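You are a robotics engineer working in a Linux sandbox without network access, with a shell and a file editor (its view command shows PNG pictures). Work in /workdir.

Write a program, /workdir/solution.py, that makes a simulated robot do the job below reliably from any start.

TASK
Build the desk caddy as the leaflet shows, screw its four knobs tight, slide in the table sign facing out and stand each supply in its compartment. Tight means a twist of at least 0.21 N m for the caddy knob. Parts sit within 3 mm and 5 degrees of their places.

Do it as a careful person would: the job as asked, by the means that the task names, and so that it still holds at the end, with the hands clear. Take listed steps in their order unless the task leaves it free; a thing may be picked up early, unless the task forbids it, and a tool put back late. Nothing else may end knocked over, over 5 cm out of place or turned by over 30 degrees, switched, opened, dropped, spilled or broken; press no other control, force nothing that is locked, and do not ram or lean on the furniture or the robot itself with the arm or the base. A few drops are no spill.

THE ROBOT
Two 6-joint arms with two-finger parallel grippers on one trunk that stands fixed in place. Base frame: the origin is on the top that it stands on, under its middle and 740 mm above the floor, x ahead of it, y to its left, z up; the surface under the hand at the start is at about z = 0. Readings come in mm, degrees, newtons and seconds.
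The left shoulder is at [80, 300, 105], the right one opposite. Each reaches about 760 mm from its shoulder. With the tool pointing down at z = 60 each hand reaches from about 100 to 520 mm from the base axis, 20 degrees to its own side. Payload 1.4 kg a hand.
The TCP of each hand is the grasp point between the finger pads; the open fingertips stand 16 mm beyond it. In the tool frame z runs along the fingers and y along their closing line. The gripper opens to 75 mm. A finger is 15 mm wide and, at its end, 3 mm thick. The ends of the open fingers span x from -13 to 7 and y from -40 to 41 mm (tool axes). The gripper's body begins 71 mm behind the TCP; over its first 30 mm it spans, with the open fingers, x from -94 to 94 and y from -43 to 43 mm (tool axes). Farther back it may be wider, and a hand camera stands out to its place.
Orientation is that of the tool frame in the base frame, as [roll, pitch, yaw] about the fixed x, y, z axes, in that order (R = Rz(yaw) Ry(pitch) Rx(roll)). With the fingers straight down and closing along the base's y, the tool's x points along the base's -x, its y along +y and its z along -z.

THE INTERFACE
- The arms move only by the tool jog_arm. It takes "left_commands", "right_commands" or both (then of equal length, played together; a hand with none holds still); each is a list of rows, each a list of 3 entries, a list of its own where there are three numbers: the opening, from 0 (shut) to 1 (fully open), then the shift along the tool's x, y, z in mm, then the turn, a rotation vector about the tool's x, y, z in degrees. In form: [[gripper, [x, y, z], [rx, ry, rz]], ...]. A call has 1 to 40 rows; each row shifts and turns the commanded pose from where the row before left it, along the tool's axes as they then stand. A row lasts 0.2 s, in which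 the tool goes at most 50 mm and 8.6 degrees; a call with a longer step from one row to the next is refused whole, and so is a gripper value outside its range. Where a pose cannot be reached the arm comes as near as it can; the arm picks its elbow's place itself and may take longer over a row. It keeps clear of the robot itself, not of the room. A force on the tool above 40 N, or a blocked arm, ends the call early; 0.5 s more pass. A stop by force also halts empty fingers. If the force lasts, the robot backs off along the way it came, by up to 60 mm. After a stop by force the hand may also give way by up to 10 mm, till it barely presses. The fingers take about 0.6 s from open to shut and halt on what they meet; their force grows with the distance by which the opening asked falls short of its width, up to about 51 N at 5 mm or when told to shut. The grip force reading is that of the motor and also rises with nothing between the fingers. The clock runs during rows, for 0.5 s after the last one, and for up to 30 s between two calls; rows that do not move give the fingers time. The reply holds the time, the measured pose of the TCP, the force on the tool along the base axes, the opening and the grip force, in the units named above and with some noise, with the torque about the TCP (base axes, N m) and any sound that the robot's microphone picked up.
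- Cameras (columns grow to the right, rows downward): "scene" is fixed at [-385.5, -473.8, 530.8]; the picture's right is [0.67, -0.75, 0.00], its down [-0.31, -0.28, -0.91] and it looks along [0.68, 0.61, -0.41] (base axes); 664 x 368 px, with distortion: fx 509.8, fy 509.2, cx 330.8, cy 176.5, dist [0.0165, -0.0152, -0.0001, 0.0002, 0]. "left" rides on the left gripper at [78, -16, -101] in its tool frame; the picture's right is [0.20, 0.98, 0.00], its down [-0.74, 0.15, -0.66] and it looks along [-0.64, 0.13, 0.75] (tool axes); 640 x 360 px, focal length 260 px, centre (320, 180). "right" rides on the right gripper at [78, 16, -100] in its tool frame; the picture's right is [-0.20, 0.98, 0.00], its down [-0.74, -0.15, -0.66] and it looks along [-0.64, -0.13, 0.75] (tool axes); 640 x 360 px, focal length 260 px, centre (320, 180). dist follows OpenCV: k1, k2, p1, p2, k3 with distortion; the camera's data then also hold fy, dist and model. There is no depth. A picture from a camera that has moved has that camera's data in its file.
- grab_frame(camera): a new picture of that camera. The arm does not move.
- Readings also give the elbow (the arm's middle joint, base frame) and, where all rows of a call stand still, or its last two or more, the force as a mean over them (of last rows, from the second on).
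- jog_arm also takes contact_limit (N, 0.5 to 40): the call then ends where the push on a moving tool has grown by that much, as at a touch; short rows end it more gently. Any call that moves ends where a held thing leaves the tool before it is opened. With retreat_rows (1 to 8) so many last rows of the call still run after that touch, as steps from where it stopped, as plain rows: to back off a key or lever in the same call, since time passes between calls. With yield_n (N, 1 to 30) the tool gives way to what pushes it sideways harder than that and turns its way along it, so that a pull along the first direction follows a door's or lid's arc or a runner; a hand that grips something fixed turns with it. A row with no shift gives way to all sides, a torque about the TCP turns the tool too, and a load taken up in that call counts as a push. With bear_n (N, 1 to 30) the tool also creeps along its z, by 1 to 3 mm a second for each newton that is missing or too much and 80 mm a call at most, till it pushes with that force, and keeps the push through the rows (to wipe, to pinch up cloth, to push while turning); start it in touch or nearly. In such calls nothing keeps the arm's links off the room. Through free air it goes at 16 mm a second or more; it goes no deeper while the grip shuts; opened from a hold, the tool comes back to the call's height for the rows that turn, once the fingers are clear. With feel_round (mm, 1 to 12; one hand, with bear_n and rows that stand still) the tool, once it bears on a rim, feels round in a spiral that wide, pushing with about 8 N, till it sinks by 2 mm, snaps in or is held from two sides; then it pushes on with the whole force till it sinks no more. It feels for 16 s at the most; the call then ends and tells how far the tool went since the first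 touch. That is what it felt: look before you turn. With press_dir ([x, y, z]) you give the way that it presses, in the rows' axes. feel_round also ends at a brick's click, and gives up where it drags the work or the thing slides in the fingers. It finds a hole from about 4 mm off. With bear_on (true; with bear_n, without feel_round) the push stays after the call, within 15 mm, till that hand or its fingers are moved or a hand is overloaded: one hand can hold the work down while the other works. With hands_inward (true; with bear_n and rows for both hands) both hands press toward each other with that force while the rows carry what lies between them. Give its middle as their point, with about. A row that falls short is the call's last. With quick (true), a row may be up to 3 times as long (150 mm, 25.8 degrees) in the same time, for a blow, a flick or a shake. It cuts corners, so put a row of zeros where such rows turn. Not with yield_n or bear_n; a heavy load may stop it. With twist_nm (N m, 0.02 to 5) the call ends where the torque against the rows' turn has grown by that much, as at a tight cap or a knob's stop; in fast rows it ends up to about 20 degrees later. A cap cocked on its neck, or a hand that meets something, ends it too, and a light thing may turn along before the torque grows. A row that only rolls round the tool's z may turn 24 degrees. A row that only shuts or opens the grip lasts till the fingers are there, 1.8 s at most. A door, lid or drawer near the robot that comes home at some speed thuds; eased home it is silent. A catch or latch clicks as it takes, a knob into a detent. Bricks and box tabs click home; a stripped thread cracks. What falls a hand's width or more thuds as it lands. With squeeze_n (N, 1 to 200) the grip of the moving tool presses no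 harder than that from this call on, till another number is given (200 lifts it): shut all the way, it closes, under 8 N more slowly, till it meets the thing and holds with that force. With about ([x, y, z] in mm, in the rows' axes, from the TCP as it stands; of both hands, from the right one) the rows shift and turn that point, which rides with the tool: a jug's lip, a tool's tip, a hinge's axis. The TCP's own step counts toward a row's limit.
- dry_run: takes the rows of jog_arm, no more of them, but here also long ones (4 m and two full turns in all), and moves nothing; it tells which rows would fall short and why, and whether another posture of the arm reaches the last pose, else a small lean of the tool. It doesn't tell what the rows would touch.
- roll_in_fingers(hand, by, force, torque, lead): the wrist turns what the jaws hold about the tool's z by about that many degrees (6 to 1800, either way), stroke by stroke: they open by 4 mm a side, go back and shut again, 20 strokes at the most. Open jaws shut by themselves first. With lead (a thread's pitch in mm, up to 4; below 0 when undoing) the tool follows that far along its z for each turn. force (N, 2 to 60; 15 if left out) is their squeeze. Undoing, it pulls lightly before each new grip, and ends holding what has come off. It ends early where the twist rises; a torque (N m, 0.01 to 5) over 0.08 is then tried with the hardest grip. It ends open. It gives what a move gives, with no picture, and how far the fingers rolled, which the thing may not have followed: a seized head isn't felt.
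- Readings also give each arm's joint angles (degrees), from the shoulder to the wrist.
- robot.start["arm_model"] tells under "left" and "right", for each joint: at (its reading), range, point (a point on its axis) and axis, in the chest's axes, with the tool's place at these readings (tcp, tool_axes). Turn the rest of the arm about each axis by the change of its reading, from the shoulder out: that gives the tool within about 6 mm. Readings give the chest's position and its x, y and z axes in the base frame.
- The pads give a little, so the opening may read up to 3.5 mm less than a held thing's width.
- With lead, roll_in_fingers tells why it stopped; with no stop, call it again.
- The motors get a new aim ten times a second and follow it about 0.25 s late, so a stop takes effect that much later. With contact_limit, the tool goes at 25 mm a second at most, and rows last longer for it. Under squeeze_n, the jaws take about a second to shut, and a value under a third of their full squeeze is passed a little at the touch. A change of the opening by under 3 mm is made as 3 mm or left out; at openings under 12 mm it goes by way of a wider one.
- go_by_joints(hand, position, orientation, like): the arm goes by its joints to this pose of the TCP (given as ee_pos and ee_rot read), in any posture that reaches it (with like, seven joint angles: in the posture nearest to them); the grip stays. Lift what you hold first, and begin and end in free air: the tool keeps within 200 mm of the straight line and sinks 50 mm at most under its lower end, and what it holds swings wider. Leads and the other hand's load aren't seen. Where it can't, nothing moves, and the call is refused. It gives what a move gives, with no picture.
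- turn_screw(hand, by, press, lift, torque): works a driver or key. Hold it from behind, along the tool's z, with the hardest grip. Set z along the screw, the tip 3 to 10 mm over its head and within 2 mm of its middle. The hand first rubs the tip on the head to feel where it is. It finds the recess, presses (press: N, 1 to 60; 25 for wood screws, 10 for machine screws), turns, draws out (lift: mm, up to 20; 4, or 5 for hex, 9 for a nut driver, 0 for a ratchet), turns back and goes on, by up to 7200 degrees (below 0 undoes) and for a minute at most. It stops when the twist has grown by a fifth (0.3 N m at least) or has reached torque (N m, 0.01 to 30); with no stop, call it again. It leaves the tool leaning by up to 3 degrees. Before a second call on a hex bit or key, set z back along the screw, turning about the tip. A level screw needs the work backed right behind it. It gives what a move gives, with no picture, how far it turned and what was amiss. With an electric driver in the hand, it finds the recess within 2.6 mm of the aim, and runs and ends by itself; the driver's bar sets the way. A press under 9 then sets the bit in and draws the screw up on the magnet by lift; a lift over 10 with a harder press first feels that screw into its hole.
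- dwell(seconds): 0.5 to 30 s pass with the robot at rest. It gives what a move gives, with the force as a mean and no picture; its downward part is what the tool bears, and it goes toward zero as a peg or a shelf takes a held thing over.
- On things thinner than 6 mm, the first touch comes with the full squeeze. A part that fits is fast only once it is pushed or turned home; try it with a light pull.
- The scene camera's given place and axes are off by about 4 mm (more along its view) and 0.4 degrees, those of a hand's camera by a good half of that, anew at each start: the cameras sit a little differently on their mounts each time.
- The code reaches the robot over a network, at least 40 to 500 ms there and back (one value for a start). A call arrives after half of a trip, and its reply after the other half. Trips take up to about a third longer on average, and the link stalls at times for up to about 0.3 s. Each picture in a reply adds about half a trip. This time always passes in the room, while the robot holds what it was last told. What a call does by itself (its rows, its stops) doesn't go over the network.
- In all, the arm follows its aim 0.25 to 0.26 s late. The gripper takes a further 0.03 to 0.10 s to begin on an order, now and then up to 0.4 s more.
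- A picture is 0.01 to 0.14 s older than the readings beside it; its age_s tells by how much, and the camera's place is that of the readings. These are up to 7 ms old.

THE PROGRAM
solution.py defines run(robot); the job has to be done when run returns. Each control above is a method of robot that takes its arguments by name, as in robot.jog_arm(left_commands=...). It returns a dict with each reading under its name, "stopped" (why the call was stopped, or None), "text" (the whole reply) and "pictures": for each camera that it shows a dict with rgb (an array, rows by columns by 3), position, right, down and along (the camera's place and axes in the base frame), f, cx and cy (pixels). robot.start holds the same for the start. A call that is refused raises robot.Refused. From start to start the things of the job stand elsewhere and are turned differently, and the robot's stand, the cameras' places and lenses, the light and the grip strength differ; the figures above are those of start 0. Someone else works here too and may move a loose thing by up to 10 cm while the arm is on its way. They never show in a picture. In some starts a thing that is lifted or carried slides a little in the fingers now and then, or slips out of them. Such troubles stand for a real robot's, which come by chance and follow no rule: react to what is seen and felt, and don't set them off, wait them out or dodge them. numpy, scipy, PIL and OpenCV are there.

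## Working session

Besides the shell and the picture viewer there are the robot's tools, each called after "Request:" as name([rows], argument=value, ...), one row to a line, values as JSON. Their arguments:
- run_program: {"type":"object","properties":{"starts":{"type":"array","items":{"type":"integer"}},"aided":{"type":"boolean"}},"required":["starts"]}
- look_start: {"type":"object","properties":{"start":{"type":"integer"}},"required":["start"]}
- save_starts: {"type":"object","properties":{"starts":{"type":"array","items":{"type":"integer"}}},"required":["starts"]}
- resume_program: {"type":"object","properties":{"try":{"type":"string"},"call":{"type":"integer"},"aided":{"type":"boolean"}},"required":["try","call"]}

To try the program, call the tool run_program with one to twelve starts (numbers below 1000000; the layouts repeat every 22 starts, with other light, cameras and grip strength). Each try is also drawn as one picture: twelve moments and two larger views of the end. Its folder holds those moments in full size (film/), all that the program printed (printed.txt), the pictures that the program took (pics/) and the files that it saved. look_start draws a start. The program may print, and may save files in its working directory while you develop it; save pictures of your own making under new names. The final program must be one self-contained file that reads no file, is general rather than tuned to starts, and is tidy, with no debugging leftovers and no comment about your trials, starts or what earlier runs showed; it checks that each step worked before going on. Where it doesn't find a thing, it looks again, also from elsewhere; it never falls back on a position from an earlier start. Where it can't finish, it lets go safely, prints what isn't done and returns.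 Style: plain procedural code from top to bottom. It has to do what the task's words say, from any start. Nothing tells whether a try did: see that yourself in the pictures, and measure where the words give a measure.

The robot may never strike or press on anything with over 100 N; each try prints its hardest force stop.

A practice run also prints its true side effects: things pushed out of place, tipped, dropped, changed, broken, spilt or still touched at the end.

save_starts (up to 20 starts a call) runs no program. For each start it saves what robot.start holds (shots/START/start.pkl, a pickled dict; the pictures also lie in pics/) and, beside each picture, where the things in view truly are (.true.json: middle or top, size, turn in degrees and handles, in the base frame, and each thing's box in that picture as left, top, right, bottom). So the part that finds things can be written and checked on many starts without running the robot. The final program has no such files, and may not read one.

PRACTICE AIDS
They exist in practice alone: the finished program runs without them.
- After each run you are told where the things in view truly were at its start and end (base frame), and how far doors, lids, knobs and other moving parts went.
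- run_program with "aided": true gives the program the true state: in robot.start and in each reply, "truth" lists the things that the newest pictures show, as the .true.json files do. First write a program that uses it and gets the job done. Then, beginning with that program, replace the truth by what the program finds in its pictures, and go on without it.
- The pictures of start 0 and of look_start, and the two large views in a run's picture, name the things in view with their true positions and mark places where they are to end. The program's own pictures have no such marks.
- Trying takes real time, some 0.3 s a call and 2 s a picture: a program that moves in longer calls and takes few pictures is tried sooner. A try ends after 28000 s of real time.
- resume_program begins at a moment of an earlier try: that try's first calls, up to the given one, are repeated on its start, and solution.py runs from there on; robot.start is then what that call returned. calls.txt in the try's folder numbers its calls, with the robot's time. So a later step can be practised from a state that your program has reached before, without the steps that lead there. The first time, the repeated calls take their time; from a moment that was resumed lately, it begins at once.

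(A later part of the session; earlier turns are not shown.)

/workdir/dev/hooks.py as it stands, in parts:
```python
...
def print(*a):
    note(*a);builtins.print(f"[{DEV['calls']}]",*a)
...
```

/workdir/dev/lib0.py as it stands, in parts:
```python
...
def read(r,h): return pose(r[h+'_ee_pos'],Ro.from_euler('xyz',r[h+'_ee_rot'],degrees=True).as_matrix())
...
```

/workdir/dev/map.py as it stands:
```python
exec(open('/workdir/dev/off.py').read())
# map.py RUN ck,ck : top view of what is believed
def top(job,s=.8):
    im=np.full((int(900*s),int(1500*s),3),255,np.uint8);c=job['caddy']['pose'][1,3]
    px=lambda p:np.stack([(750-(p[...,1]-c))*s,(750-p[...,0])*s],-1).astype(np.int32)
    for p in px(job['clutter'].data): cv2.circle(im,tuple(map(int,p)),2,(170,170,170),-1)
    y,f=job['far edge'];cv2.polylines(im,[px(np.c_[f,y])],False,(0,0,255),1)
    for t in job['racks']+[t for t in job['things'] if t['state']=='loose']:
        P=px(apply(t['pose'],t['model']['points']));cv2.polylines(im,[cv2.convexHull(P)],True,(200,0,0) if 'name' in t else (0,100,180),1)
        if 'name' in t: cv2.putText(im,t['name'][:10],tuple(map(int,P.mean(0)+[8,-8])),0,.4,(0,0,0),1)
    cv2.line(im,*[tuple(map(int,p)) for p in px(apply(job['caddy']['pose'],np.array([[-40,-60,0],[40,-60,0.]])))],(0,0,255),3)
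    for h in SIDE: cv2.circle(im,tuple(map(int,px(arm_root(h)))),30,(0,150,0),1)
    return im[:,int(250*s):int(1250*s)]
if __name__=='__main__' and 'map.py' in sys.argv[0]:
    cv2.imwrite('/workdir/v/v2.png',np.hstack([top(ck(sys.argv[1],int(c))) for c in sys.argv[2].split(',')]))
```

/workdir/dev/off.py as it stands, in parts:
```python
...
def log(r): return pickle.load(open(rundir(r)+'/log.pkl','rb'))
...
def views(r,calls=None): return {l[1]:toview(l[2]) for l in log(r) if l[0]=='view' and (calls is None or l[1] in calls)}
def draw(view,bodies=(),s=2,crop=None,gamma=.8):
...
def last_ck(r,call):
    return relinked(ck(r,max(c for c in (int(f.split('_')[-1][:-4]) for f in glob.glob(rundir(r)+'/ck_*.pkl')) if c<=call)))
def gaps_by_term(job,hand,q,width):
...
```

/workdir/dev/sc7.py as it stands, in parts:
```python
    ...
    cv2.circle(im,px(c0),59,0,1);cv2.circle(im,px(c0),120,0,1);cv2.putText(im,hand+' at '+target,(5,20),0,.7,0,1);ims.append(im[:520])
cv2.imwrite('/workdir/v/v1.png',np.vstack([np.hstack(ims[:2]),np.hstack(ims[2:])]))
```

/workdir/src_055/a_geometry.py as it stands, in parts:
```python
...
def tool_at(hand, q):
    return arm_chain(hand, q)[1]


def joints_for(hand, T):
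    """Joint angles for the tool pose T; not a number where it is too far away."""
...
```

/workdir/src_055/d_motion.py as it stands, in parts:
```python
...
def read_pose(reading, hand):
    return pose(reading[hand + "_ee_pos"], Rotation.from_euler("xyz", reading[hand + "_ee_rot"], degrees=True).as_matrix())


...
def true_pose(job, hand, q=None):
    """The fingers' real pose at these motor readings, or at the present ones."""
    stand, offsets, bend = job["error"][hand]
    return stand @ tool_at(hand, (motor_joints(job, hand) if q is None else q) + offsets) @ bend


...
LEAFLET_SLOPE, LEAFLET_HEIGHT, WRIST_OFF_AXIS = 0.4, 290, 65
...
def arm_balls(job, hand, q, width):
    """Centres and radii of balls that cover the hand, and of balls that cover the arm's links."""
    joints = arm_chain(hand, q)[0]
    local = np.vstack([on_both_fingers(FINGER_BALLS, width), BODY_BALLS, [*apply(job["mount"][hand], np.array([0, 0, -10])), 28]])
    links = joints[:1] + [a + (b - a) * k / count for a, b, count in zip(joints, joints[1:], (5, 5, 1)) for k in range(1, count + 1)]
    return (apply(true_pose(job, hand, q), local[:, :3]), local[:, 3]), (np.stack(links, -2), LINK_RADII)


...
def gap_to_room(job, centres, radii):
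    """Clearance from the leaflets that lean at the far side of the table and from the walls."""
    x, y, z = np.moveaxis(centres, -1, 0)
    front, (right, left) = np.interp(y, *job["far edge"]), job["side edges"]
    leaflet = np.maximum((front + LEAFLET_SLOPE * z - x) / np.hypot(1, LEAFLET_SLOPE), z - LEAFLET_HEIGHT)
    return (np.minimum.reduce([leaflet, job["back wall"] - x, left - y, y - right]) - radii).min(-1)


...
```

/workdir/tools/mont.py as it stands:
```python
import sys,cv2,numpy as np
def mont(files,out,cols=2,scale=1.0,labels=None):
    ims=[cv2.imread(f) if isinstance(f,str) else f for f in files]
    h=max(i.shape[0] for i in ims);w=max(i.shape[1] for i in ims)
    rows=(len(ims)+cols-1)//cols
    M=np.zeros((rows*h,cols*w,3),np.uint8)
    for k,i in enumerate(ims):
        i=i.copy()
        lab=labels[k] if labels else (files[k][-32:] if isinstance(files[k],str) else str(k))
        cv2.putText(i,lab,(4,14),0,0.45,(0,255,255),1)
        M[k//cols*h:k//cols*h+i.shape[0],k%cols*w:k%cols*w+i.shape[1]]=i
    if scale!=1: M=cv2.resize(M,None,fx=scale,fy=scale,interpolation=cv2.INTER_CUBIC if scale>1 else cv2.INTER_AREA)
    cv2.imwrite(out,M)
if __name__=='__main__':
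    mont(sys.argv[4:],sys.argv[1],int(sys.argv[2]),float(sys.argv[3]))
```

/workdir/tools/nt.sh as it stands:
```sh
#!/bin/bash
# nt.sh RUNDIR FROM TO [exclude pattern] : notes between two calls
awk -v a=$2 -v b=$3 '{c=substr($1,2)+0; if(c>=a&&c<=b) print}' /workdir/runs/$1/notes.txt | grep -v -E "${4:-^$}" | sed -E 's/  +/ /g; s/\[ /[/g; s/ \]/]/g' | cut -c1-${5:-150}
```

```bash
cd /workdir && bash tools/nt.sh 055_start436 1195 1300 "signs|lag|locate caddy|likely|confirm" 150 | awk 'NR<=14 || /Trouble|choice|direct|width|seated|line up/' | head -70
```

```text
[1195 1990s] lower 35.33 [1.48 -0.27 35.31 -0.64 0.09 0.11] [0.7, 0.1, 1.1]
[1196 1991s] lower 26.5 [1.46 -0.5 27.68 -0.8 0.14 0.12] [-0.5, -0.2, 1.0]
[1197 1992s] lower 17.67 [1.81 -0.46 18.38 -0.8 0.14 0.12] [0.5, -0.4, 0.0]
[1198 1994s] lower 8.83 [1.83 -0.71 9.97 -0.79 0.15 0.12] [-1.0, 0.0, 2.2]
[1199 1996s] lower -3.0 [-6.28 -5.37 11.88 -1.84 2.29 -0.06] [-0.4, 1.2, 10.0]
[1200 1998s] jiggle [-7.93 -3.18 12.26 -1.72 2.66 -0.13]
[1201 2000s] jiggle [-7.9 -4.24 10.65 -1.79 2.47 -0.14]
[1202 2003s] jiggle [-9.17 -5.06 11.3 -1.86 2.8 0.1]
[1203 2008s] lower 74 [-0.91 0.01 74.27 -0.12 0.43 0.37] [0.1, -1.7, -3.1]
[1205 2010s] in hand crayon tube 0.65 0.65 [-0.12 -0.38 0.18 -0.26 -0.2 0.01] [0.54 0.39 0.15 0.08 -0.57 -0.]
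[1205 2010s] line up miss [0.11 -0.59 1.4 -0.58 0. -0.19]
[1206 2012s] lower 55 [0.55 -1.12 55.18 -0.48 0.29 0.02] [1.1, 1.1, 1.3]
[1207 2014s] lower 44.17 [0.3 0.14 46.2 -0.48 0.3 -0.18] [0.1, -1.3, 1.3]
[1208 2015s] lower 35.33 [0.37 0.22 37.48 -0.64 0.35 -0.17] [0.3, -1.0, 1.2]
[1218 2036s] line up miss [1.6 -0.43 -0.5 -0.2 -0.23 -0.27]
[1220 2038s] line up miss [0.07 -1.43 -0.91 -0.36 0.12 -0.12]
[1222 2040s] line up miss [0.43 -0.45 -0.09 -0.08 0.09 -0.13]
[1230 2056s] line up miss [-0.65 -0.25 -0.35 0.12 -0.03 0.1]
[1238 2071s] line up miss [-0.04 -0.25 -0.52 0.17 0.07 -0.05]
[1246 2086s] line up miss [-2.22 0.23 1.01 0.26 0.53 0.01]
[1248 2089s] line up miss [-0.12 0.2 0.81 0.19 -0.52 0.22]
[1256 2104s] line up miss [-3.42 -0.84 2.7 0.06 0.67 -0.24]
[1258 2106s] line up miss [0.57 -0.65 0.26 0.08 -0.32 -0.06]
[1264 2120s] Trouble: the crayon tube does not go in
[1265 2121s] direct crayon tube inf
[1265 2121s] choice building_plans relay left crayon tube 32.31 [100.1 553.8 0.] -145.71
[1278 2145s] Trouble: the crayon tube is not where it was
[1288 2154s] direct crayon tube inf
[1288 2154s] choice clearing_plans slide_caddy left blue wall 10.0 [269.39 455.21 1.] -131.13
[1298 2179s] width 7.5 8.8
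```

```bash
cd /workdir && cat > dev/y18.py <<'EOF'
exec(open('/workdir/dev/off.py').read())
# y18.py RUN:call ... : plain views
ims=[]
for a in sys.argv[1:]:
    r,c=a.split(':');V=views(r,[int(c)])
    for v in V.values(): im=draw(v,s=1.25);cv2.putText(im,a,(5,20),0,.6,(255,255,255),2);ims.append(im)
while len(ims)%2: ims.append(0*ims[0])
cv2.imwrite('/workdir/v/v1.png',np.vstack([np.hstack(ims[i:i+2]) for i in range(0,len(ims),2)]))
EOF
python3 dev/y18.py 055_start438:768 055_start438:779 055_start436:1205 055_start436:1278; grep -E "choice|direct" runs/055_start436/notes.txt | awk -F'[][ ]' '$2>=1130' | cut -c1-150; python3 dev/map.py 055_start438 761,771
```

```text
[1155 1901s] direct crayon tube 4.63
[1155 1901s] choice building_plans build left crayon tube 30.0 [-25. -25.  10.] 60.0
[1265 2121s] direct crayon tube inf
[1265 2121s] choice building_plans relay left crayon tube 32.31 [100.1 553.8   0. ] -145.71
[1288 2154s] direct crayon tube inf
[1288 2154s] choice clearing_plans slide_caddy left blue wall 10.0 [269.39 455.21   1.  ] -131.13
[1303 2188s] direct crayon tube inf
[1303 2188s] choice building_plans relay left crayon tube 62.0 [378.5   -4.81   0.  ] -95.22
[1330 2236s] direct crayon tube 5.23
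[1330 2236s] choice building_plans build left crayon tube 30.0 [-25. -25.  10.] 30.0
[1363 2307s] direct glue stick inf
[1363 2307s] choice building_plans slide_caddy left yellow wall 10.0 [294.43 451.33   1.56] 72.16
[1378 2347s] direct glue stick 4.39
[1378 2347s] choice building_plans build left glue stick 30.0 [ 25. -25.  10.] 180.0
[1411 2414s] direct pencil tube 3.54
[1411 2414s] choice building_plans build left pencil tube 30.0 [-25.  25.  10.] 0.0
```

View /workdir/v/v1.png

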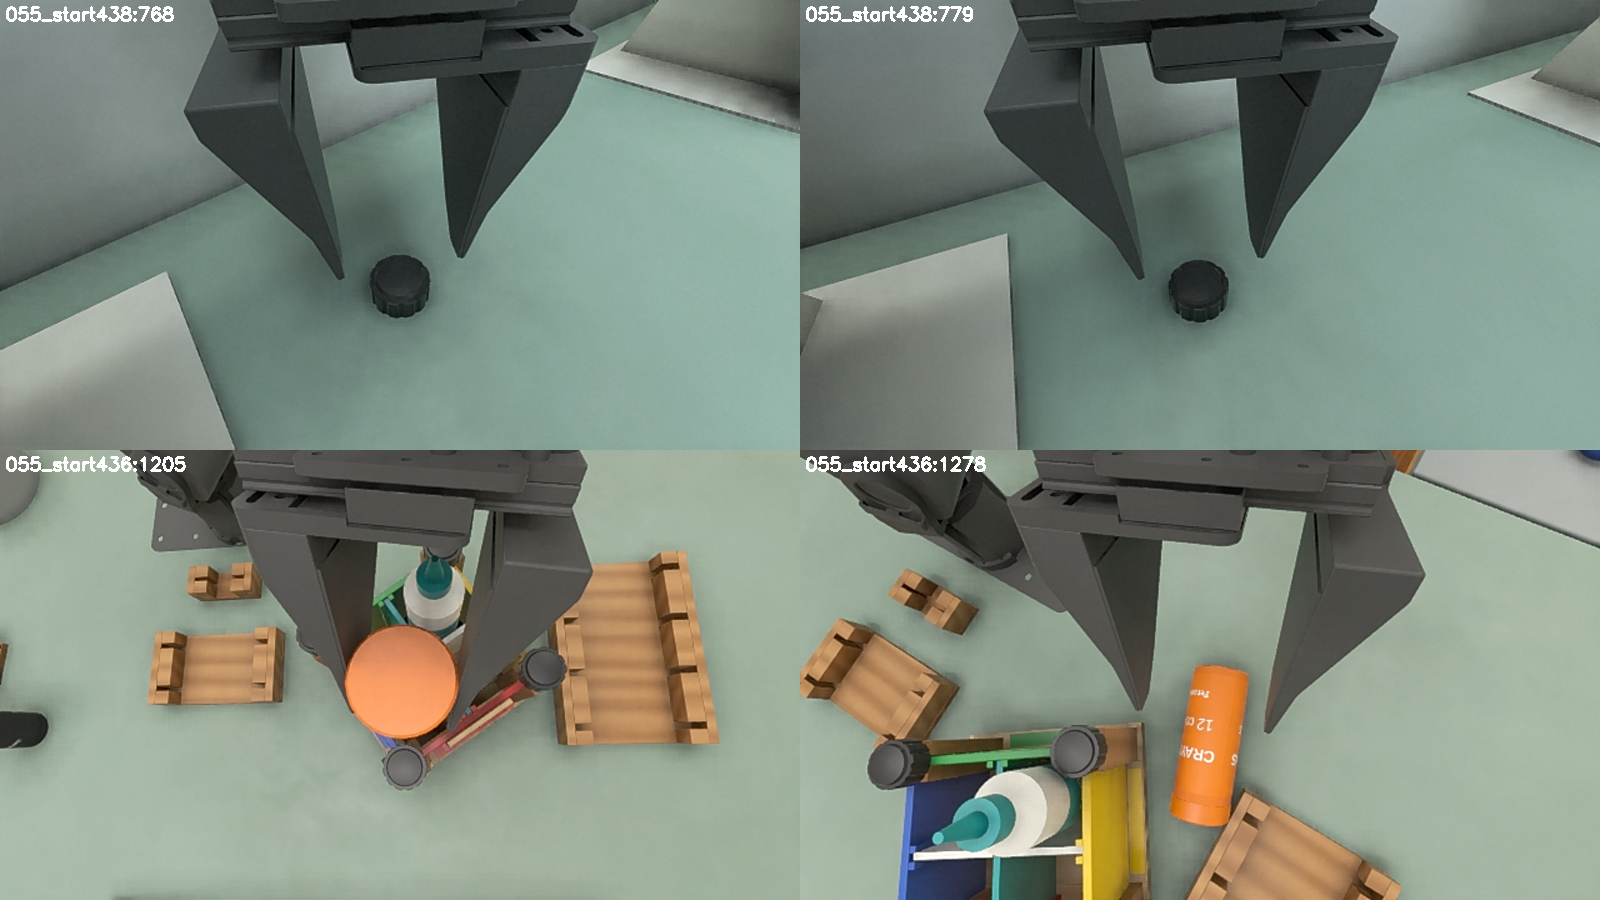

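```bash
cd /workdir && cat > dev/y19.py <<'EOF'
exec(open('/workdir/dev/off.py').read())
def at_call(r,c,h):
    for l in log(r):
        if l[0]=='call' and l[1]==c: return joints_for(h,read_pose(l[4],h)),l[4]
for r,k,cs,h in (('055_start436',1155,(1198,1199,1202),'left'),('055_start438',761,(768,769,770),'right'),('055_start438',771,(779,780),'right'),('055_start460',803,(802,803),'right')):
    job=last_ck(r,k)
    for t in job['things']:
        if t['name']=='crayon tube' and 'crayon' and r.endswith('436'): t['state']='held'
    for c in cs:
        q,rd=at_call(r,c,h);print(r,c,q.round(0),true_pose(job,h,q)[:3,3].round(),rd[h+'_wrist_force'],gaps_by_term(job,h,q,rd[h+'_gripper_width'])[:3])
job=last_ck('055_start438',761);y,f=job['far edge'];print([(int(a),int(b)) for a,b in zip(y,f) if -720<a<-280][::2],job['back wall'])
EOF
python3 dev/y19.py | cut -c1-330; bash tools/nt.sh 055_start436 1264 1279 "signs|lag" 150 | head -30
```

```text
055_start436 1198 [-70. -13. 130.  53.  58. 102.] [269. 481. 110.] [-1.0, 0.0, 2.2] [(2.7, 'hand', 29, 'caddy'), (66.3, 'link', 11, 'caddy'), (84.9, 'link', 0, 'rack')]
055_start436 1199 [-70. -13. 130.  50.  56. 102.] [273. 485. 112.] [-0.4, 1.2, 10.0] [(0.8, 'hand', 12, 'caddy'), (64.4, 'link', 11, 'caddy'), (84.9, 'link', 0, 'rack')]
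055_start436 1202 [-69. -13. 131.  49.  56. 102.] [275. 485. 111.] [-2.8, -3.8, 2.9] [(1.0, 'hand', 12, 'caddy'), (62.3, 'link', 11, 'caddy'), (84.8, 'link', 0, 'rack')]
[1264 2120s] lower 74 [-3.95 0.78 74.88 0.33 0.85 0.16] [0.2, -2.0, -2.9]
[1264 2120s] Trouble: the crayon tube does not go in
[1265 2121s] CHECKPOINT before crayon tube
[1265 2121s] direct crayon tube inf
[1265 2121s] choice building_plans relay left crayon tube 32.31 [100.1 553.8 0.] -145.71
[1268 2130s] in hand crayon tube 0.68 0.68 [-0.19 0.04 -0.46 -0.04 0.15 0.] [-0.95 0.38 1.29 -0.12 -0.86 -0.]
[1270 2133s] in hand crayon tube 0.64 0.64 [-0.14 -0.03 -0.25 -0.06 0.07 0.] [-0.9 0.31 1.5 -0.14 -0.95 -0.]
[1272 2136s] in hand crayon tube 0.67 0.67 [-0.12 -0. -0.44 -0.05 0.1 0.] [-0.88 0.34 1.3 -0.13 -0.92 -0.]
[1278 2145s] locate crayon tube 0.25 0.71 [-4.75 -0.51 -1.34 -0.01 0.03 -0.]
[1278 2145s] locate crayon tube 0.25 0.71 [-4.75 -0.51 -1.34 -0.01 0.03 -0.]
[1278 2145s] Trouble: the crayon tube is not where it was
[1279 2146s] CHECKPOINT before crayon tubeTraceback (most recent call last):
  File "/workdir/dev/y19.py", line 10, in <module>
    q,rd=at_call(r,c,h);print(r,c,q.round(0),true_pose(job,h,q)[:3,3].round(),rd[h+'_wrist_force'],gaps_by_term(job,h,q,rd[h+'_gripper_width'])[:3])
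         ~~~~~~~^^^^^^^
  File "/workdir/dev/y19.py", line 4, in at_call
    if l[0]=='call' and l[1]==c: return joints_for(h,read_pose(l[4],h)),l[4]
                                                     ~~~~~~~~~^^^^^^^^
  File "/workdir/src/d_motion.py", line 4, in read_pose
    return pose(reading[hand + "_ee_pos"], Rotation.from_euler("xyz", reading[hand + "_ee_rot"], degrees=True).as_matrix())
                ~~~~~~~^^^^^^^^^^^^^^^^^^
KeyError: 'right_ee_pos'
```

View /workdir/v/v2.png

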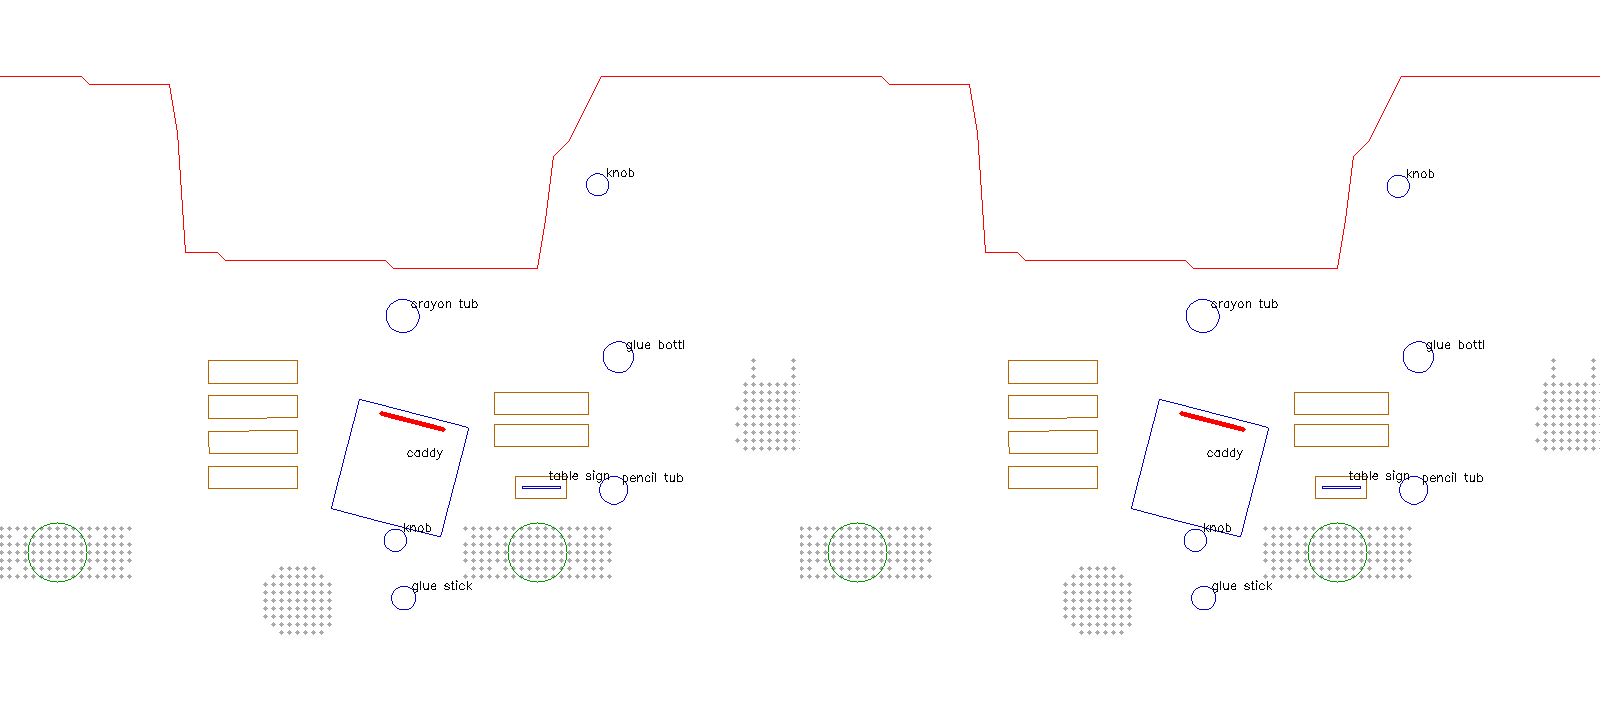

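```bash
cd /workdir && cat > dev/y19.py <<'EOF'
exec(open('/workdir/dev/off.py').read())
def at_call(r,c,h):
    for l in log(r):
        if l[0]=='call' and l[1]==c and h+'_ee_pos' in l[4]: return joints_for(h,read_pose(l[4],h)),l[4],l
    return None,None,None
job=last_ck('055_start436',1265);t=job['held']['left']
for c in range(1271,1279):
    q,rd,l=at_call('055_start436',c,'left')
    if q is not None: P=true_pose(job,'left',q);print(c,len(l[3]['left_commands']),P[:3,3].round(1),P[:3,Z],P[:3,Y],'tube',(P@t['grip'])[:3,3].round(1),(P@t['grip'])[:3,Z],rd['left_wrist_force'],rd['left_gripper_width'],rd['text'].split('\n')[-1][:60])
print(t['grip'].round(2))
for r,k,cs,h in (('055_start438',761,(767,769,770),'right'),('055_start438',771,(778,780),'right'),('055_start460',802,(802,803),'right')):
    job=last_ck(r,k)
    for c in cs:
        q,rd,_=at_call(r,c,h)
        if q is None: continue
        (C,R),(L_,LR)=arm_balls(job,h,q,rd[h+'_gripper_width']);C=np.vstack([C,L_]);R=np.r_[R,LR]
        aside=np.arange(-60,61,5);x,y,z=C.T;ahead=(np.interp(y[:,None]+aside,*job['far edge'])+(LEAFLET_SLOPE*z-x)[:,None])/1.08
        g=np.maximum(np.hypot(np.maximum(ahead,0),aside).min(-1),z-LEAFLET_HEIGHT)-R;i=g.argmin()
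        print(r,c,true_pose(job,h,q)[:3,3].round(),rd[h+'_wrist_force'],'old',gap_to_room(job,C,R).round(),'new',g.min().round(),i,C[i].round(),R[i])
job=last_ck('055_start438',761);y,f=job['far edge'];print([(int(a),int(b)) for a,b in zip(y,f) if -420<a<-280],job['back wall'])
EOF
python3 dev/y19.py | cut -c1-250
```

```text
1271 8 [ 99.5 553.6  98.2] [ 0.5   0.18 -0.84] [ 0.33 -0.94 -0.01] tube [100.  554.1  12.2] [-0. -0.  1.] [1.3, 0.2, 1.8] 39.1 chest axes: [[1.0, 0.0, 0.0], [0.0, 1.0, 0.0], [0.0, 0.0, 1.
1273 8 [ 98.7 553.9  98.1] [ 0.5   0.18 -0.85] [ 0.33 -0.94 -0.01] tube [ 98.3 554.1  12. ] [0.01 0.   1.  ] [0.2, -0.1, 0.3] 39.1 chest axes: [[1.0, 0.0, 0.0], [0.0, 1.0, 0.0], [0.0, 0.0, 1.
1274 6 [ 98.7 553.5  82.1] [ 0.5   0.18 -0.85] [ 0.33 -0.94 -0.01] tube [ 98.2 553.8  -3.9] [ 0.01 -0.    1.  ] [0.8, -0.1, 1.8] 39.1 chest axes: [[1.0, 0.0, 0.0], [0.0, 1.0, 0.0], [0.0, 0.0, 1.
1275 2 [ 98.6 553.4  82.4] [ 0.5   0.18 -0.85] [ 0.33 -0.94 -0.01] tube [ 98.1 553.7  -3.6] [ 0.01 -0.    1.  ] [1.6, -0.4, -2.5] 39.1 chest axes: [[1.0, 0.0, 0.0], [0.0, 1.0, 0.0], [0.0, 0.0, 1.
1276 3 [ 98.5 553.5  82.5] [ 0.5   0.18 -0.85] [ 0.33 -0.94 -0.01] tube [ 98.  553.8  -3.5] [ 0.01 -0.    1.  ] [1.5, -0.6, -1.6] 53.0 chest axes: [[1.0, 0.0, 0.0], [0.0, 1.0, 0.0], [0.0, 0.0, 1.
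1277 5 [ 99.2 554.2 125.6] [ 0.49  0.18 -0.85] [ 0.33 -0.94 -0.01] tube [ 98.6 554.9  39.6] [ 0.01 -0.    1.  ] [-0.2, 0.2, -2.4] 53.0 chest axes: [[1.0, 0.0, 0.0], [0.0, 1.0, 0.0], [0.0, 0.0, 1.
[[ -0.82   0.22   0.53 -45.6 ]
 [  0.26   0.97  -0.     0.13]
 [ -0.52   0.14  -0.85  72.93]
 [  0.     0.     0.     1.  ]]
055_start438 767 [ 517. -376.   42.] [8.0, -0.7, 1.0] old 20.0 new 1.0 42 [ 445. -314.  143.] 28.0
055_start438 769 [ 517. -376.   26.] [-6.8, 2.3, -0.7] old 17.0 new -2.0 42 [ 451. -318.  133.] 28.0
055_start438 770 [ 516. -376.   27.] [2.6, 0.4, 4.9] old 17.0 new -2.0 42 [ 451. -318.  134.] 28.0
055_start438 778 [ 517. -377.   46.] [9.1, -0.6, 1.5] old 22.0 new 12.0 16 [ 604. -361.  112.] 14.0
055_start438 780 [ 512. -375.   36.] [-10.8, 1.8, 2.0] old 22.0 new 8.0 16 [ 604. -360.   96.] 14.0
055_start460 802 [ 516. -374.   31.] [-8.5, 2.4, -0.4] old 18.0 new 1.0 42 [ 449. -316.  141.] 28.0
055_start460 803 [ 515. -373.   32.] [4.0, -0.9, 5.1] old 18.0 new -1.0 42 [ 449. -315.  142.] 28.0
[(-410, 655), (-400, 655), (-390, 655), (-380, 655), (-370, 635), (-360, 615), (-350, 595), (-340, 575), (-330, 565), (-320, 555), (-310, 475), (-300, 415), (-290, 415)] 640.0
```

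```bash
cd /workdir && python3 dev/y18.py 055_start436:1268 055_start436:1272 055_start436:1278 055_start438:777; cat > /tmp/t.py <<'EOF'
exec(open('/workdir/dev/off.py').read())
for r,a,b in (('055_start438',767,781),('055_start460',800,812)):
  for l in log(r):
    if l[0]=='drive' and a<=l[1]<=b and len(l[4]): print(r,l[1],'aim',l[4][-1].round(1),'lag',(l[4][-1]-l[6]).round(1))
EOF
python3 /tmp/t.py
```

```text
055_start438 767 aim [-10.6  55.2  41.8  78.9  92.2  19.5] lag [-0.2  0.1 -0.4  0.2 -0.3 -0.3]
055_start438 769 aim [-11.1  61.8  34.6  83.2  90.7  18.9] lag [-0.1  0.6 -0.4 -0.1 -0.5 -0.3]
055_start438 770 aim [-11.1  62.2  34.8  82.8  90.4  18.9] lag [-0.2  0.7  0.4 -1.  -0.5 -0.3]
055_start438 771 aim [-11.1  63.   31.3  85.6  90.4  18.9] lag [-0.1  0.5 -0.4 -1.  -0.2 -0.3]
055_start438 773 aim [-9.4 49.7 48.2 73.9 91.6  5.7] lag [ 0.1 -0.2  0.3 -0.1  0.  -0.1]
055_start438 776 aim [-9.2 55.9 40.2 79.7 91.5  5.9] lag [-0.1 -0.  -0.6  0.4 -0.1 -0.2]
055_start438 778 aim [-9.6 55.7 39.8 79.9 91.3  5.4] lag [ 0.  -0.2 -0.1 -0.  -0.2 -0.3]
055_start438 780 aim [-9.6 63.5 30.8 85.3 90.7  5.2] lag [ 0.1  2.2 -1.7 -0.5 -0.1  0.1]
055_start460 800 aim [-10.2  55.2  41.2  79.5  92.1  20. ] lag [ 0.1 -0.5  0.8 -0.6  0.   0.2]
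055_start460 802 aim [-10.6  61.9  34.5  83.5  90.8  19.9] lag [ 0.1  0.4  0.8 -1.1 -0.1  0.2]
055_start460 803 aim [-10.6  62.9  34.1  83.1  90.7  19.9] lag [ 0.   0.7  2.  -2.9 -0.1  0.2]
055_start460 804 aim [-10.6  63.9  30.3  86.   90.7  19.9] lag [ 0.1  1.3 -0.7 -1.3  0.   0.2]
055_start460 806 aim [ -7.9  50.1  47.2  75.5  87.6 -22.3] lag [ 0.1 -0.5  0.4 -0.4  0.1  0. ]
055_start460 809 aim [ -7.3  56.1  39.6  80.9  89.3 -21.8] lag [ 0.2 -0.2  0.2 -0.1  0.4  0.2]
055_start460 811 aim [ -6.6  61.6  34.7  83.7  91.3 -21.2] lag [ 0.4  1.7 -0.4 -1.3  0.1  0. ]
```

View /workdir/v/v1.png

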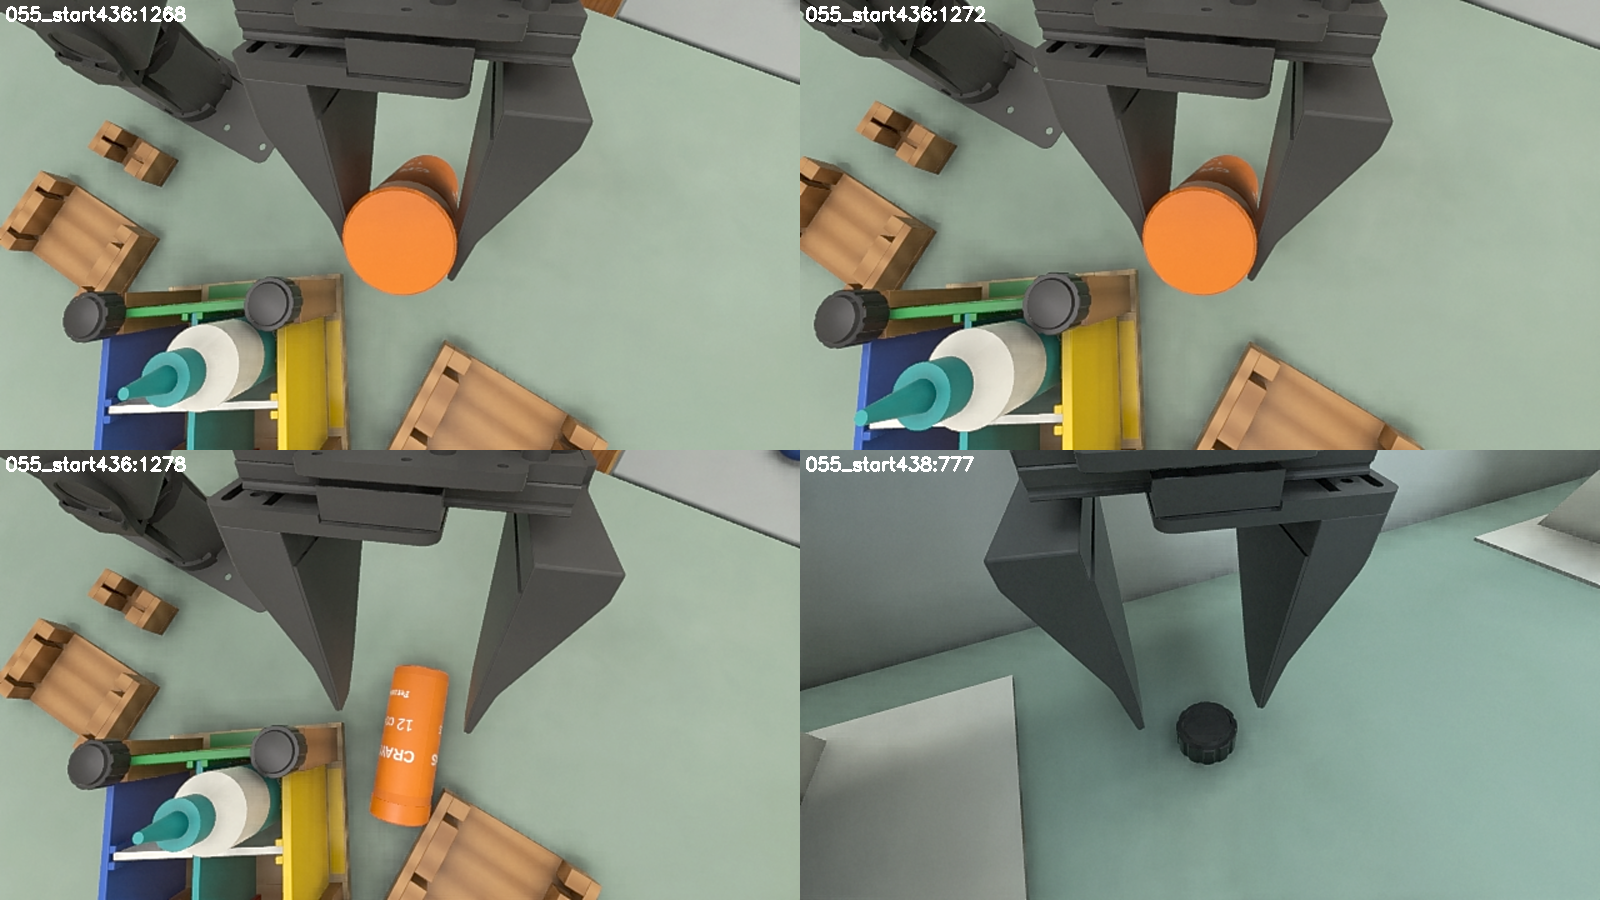

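```bash
cd /workdir && cat > dev/y20.py <<'EOF'
exec(open('/workdir/dev/off.py').read())
import re
for d in sorted(glob.glob('/workdir/runs/05[015]_*')):
    r=d.split('/')[-1];N=open(d+'/notes.txt').read().split('\n');Lg=None
    for i,n in enumerate(N):
        if ' relay ' in n and 'choice' in n:
            a=int(n[1:].split()[0]);b=next((int(m[1:].split()[0]) for m in N[i+1:] if 'CHECKPOINT' in m),None)
            if not b or b-a<12: continue
            Lg=Lg or log(r);D=[l for l in Lg if l[0]=='drive' and a<=l[1]<=b]
            if len(D)<6 or len(D[-2][4]): continue
            h=D[-1][2];down=D[-4]
            cmd=(tool_at(h,down[4][-1])-tool_at(h,down[3]))[Z,3];got=(tool_at(h,down[6])-tool_at(h,down[5]))[Z,3]
            tr=[m for m in N[i+1:] if 'Trouble' in m and int(m[1:].split()[0])<=b]
            print(r,a,re.sub(r' +',' ',n.split('relay')[1])[:52],'cmd %.1f short %.1f'%(cmd,got-cmd),tr[0][-40:] if tr else '')
EOF
python3 dev/y20.py | cut -c1-170
```

```text
050_start377 1296  left glue stick 45.0 [186.81 -46.78 0. ] -70.05 cmd -15.8 short 4.7 
050_start377 1366  right pencil tube 15.0 [113.13 67.78 0. ] 129.91 cmd -18.0 short 3.7 
050_start379 249  left post 30.0 [108.41 -11.28 0. ] 30.85 cmd -16.7 short 9.6 
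050_start379 1201  right crayon tube 0.0 [168.83 0.54 0. ] -85.42 cmd -16.0 short 3.2 
050_start390 903  right knob 40.49 [344.12 43.56 0. ] 28.32 cmd -16.9 short 2.8 
050_start390 1270  right crayon tube 31.18 [331.88 -44.82 0. ] 45.18 cmd -16.0 short 4.5 
050_start390 1327  right glue stick 15.0 [303.38 3.64 0. ] 35.86 cmd -16.7 short 3.0 
050_start392 281  left post 50.0 [318.76 531.83 0. ] 31.45 cmd -16.8 short 6.2 
050_start392 915  left knob 20.0 [284.03 505.78 0. ] 157.5 cmd -18.6 short 6.7 
050_start393 228  left post 30.0 [155.68 -55.15 0. ] 121.2 cmd -17.3 short 6.4 
050_start393 291  left post 30.0 [ 52.61 576.53 0. ] 162.63 cmd -15.2 short 8.2 
050_start393 908  left knob 20.0 [382.31 143.29 0. ] -8.45 cmd -18.5 short 4.8 
050_start393 1180  right pencil tube 30.0 [120.48 39.1 0. ] 51.6 cmd -18.2 short 2.8 
051_start397 839  right knob 30.0 [ 399.26 -120.35 0. ] 165.54 cmd -18.4 short 7.0 
051_start398 922  right knob 30.0 [ 354.23 -184.6 0. ] -45.05 cmd -17.0 short 3.3 
051_start399 786  left knob 1.85 [294.93 560.84 0. ] 163.95 cmd -15.8 short 3.4 
051_start399 1274  right glue stick 45.0 [110.02 69.04 0. ] 22.32 cmd -15.3 short 6.2 
051_start399 1353  right pencil tube 15.0 [110.11 -25.85 0. ] 135.3 cmd -16.1 short 4.8 
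051_start405 308  left post 59.2 [102.89 692.35 0. ] 51.16 cmd -16.3 short 4.9 
051_start412 414  left knob 0.0 [289.11 282.61 0. ] 58.38 cmd -18.6 short 3.1 
051_start412 447  left knob 0.0 [371.94 288.32 0. ] 108.9 cmd -16.7 short 2.0 
051_start412 474  right glue bottle 15.0 [348.21 -60.28 0. ] -14.79 cmd -17.0 short 6.0 
051_start414 262  left post 50.0 [321.03 514.51 0. ] 20.95 cmd -18.4 short 4.3 
051_start414 881  left knob 20.0 [ 52.55 600.73 0. ] 31.33 cmd -15.3 short 7.0 
051_start414 1185  right crayon tube 30.0 [ 88.89 145.99 0. ] 98.99 cmd -17.3 short 5.3 
055_start418 563  left knob 0.64 [243.17 555.91 0. ] 52.75 cmd -17.4 short 4.8 
055_start419 861  right knob 20.0 [ 315.03 -490.46 0. ] 169.14 cmd -17.3 short 5.9 
055_start420 950  right knob 30.0 [ 84.26 -113.09 0. ] -47.35 cmd -16.1 short 6.6 
055_start434 252  left post 0.0 [ 49.3 131.56 0. ] 95.19 cmd -18.3 short 4.6 
055_start434 997  right crayon tube 15.0 [107.53 121.43 0. ] 44.91 cmd -18.0 short 4.5 
055_start434 1025  right knob 20.0 [329.74 38.22 0. ] -37.22 cmd -17.4 short 5.8 
055_start436 268  left post 50.0 [364.58 -26.35 0. ] 116.03 cmd -16.1 short 9.1 
055_start436 919  left knob 20.0 [261.32 512.59 0. ] -37.17 cmd -17.0 short 6.6 
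055_start436 1303  left crayon tube 62.0 [378.5 -4.81 0. ] -95.22 cmd -18.1 short 8.4 
055_start438 781  right knob 20.0 [ 390.61 -320.21 0. ] -73.47 cmd -17.2 short 4.4 
055_start438 1128  right pencil tube 15.0 [ 392.89 -418.67 0. ] 92.63 cmd -16.7 short 2.9 
055_start458 266  left post 50.0 [328.94 550.51 0. ] -60.06 cmd -16.4 short 5.0 
055_start458 962  left knob 20.0 [222.04 499.94 0. ] -176.35 cmd -17.9 short 6.2 
055_start460 812  right knob 20.0 [ 399.15 -494.81 0. ] -92.84 cmd -17.7 short 4.1 
055_start460 943  right glue stick 15.0 [ 270.16 -121.67 0. ] -91.29 cmd -17.0 short 3.9 
```

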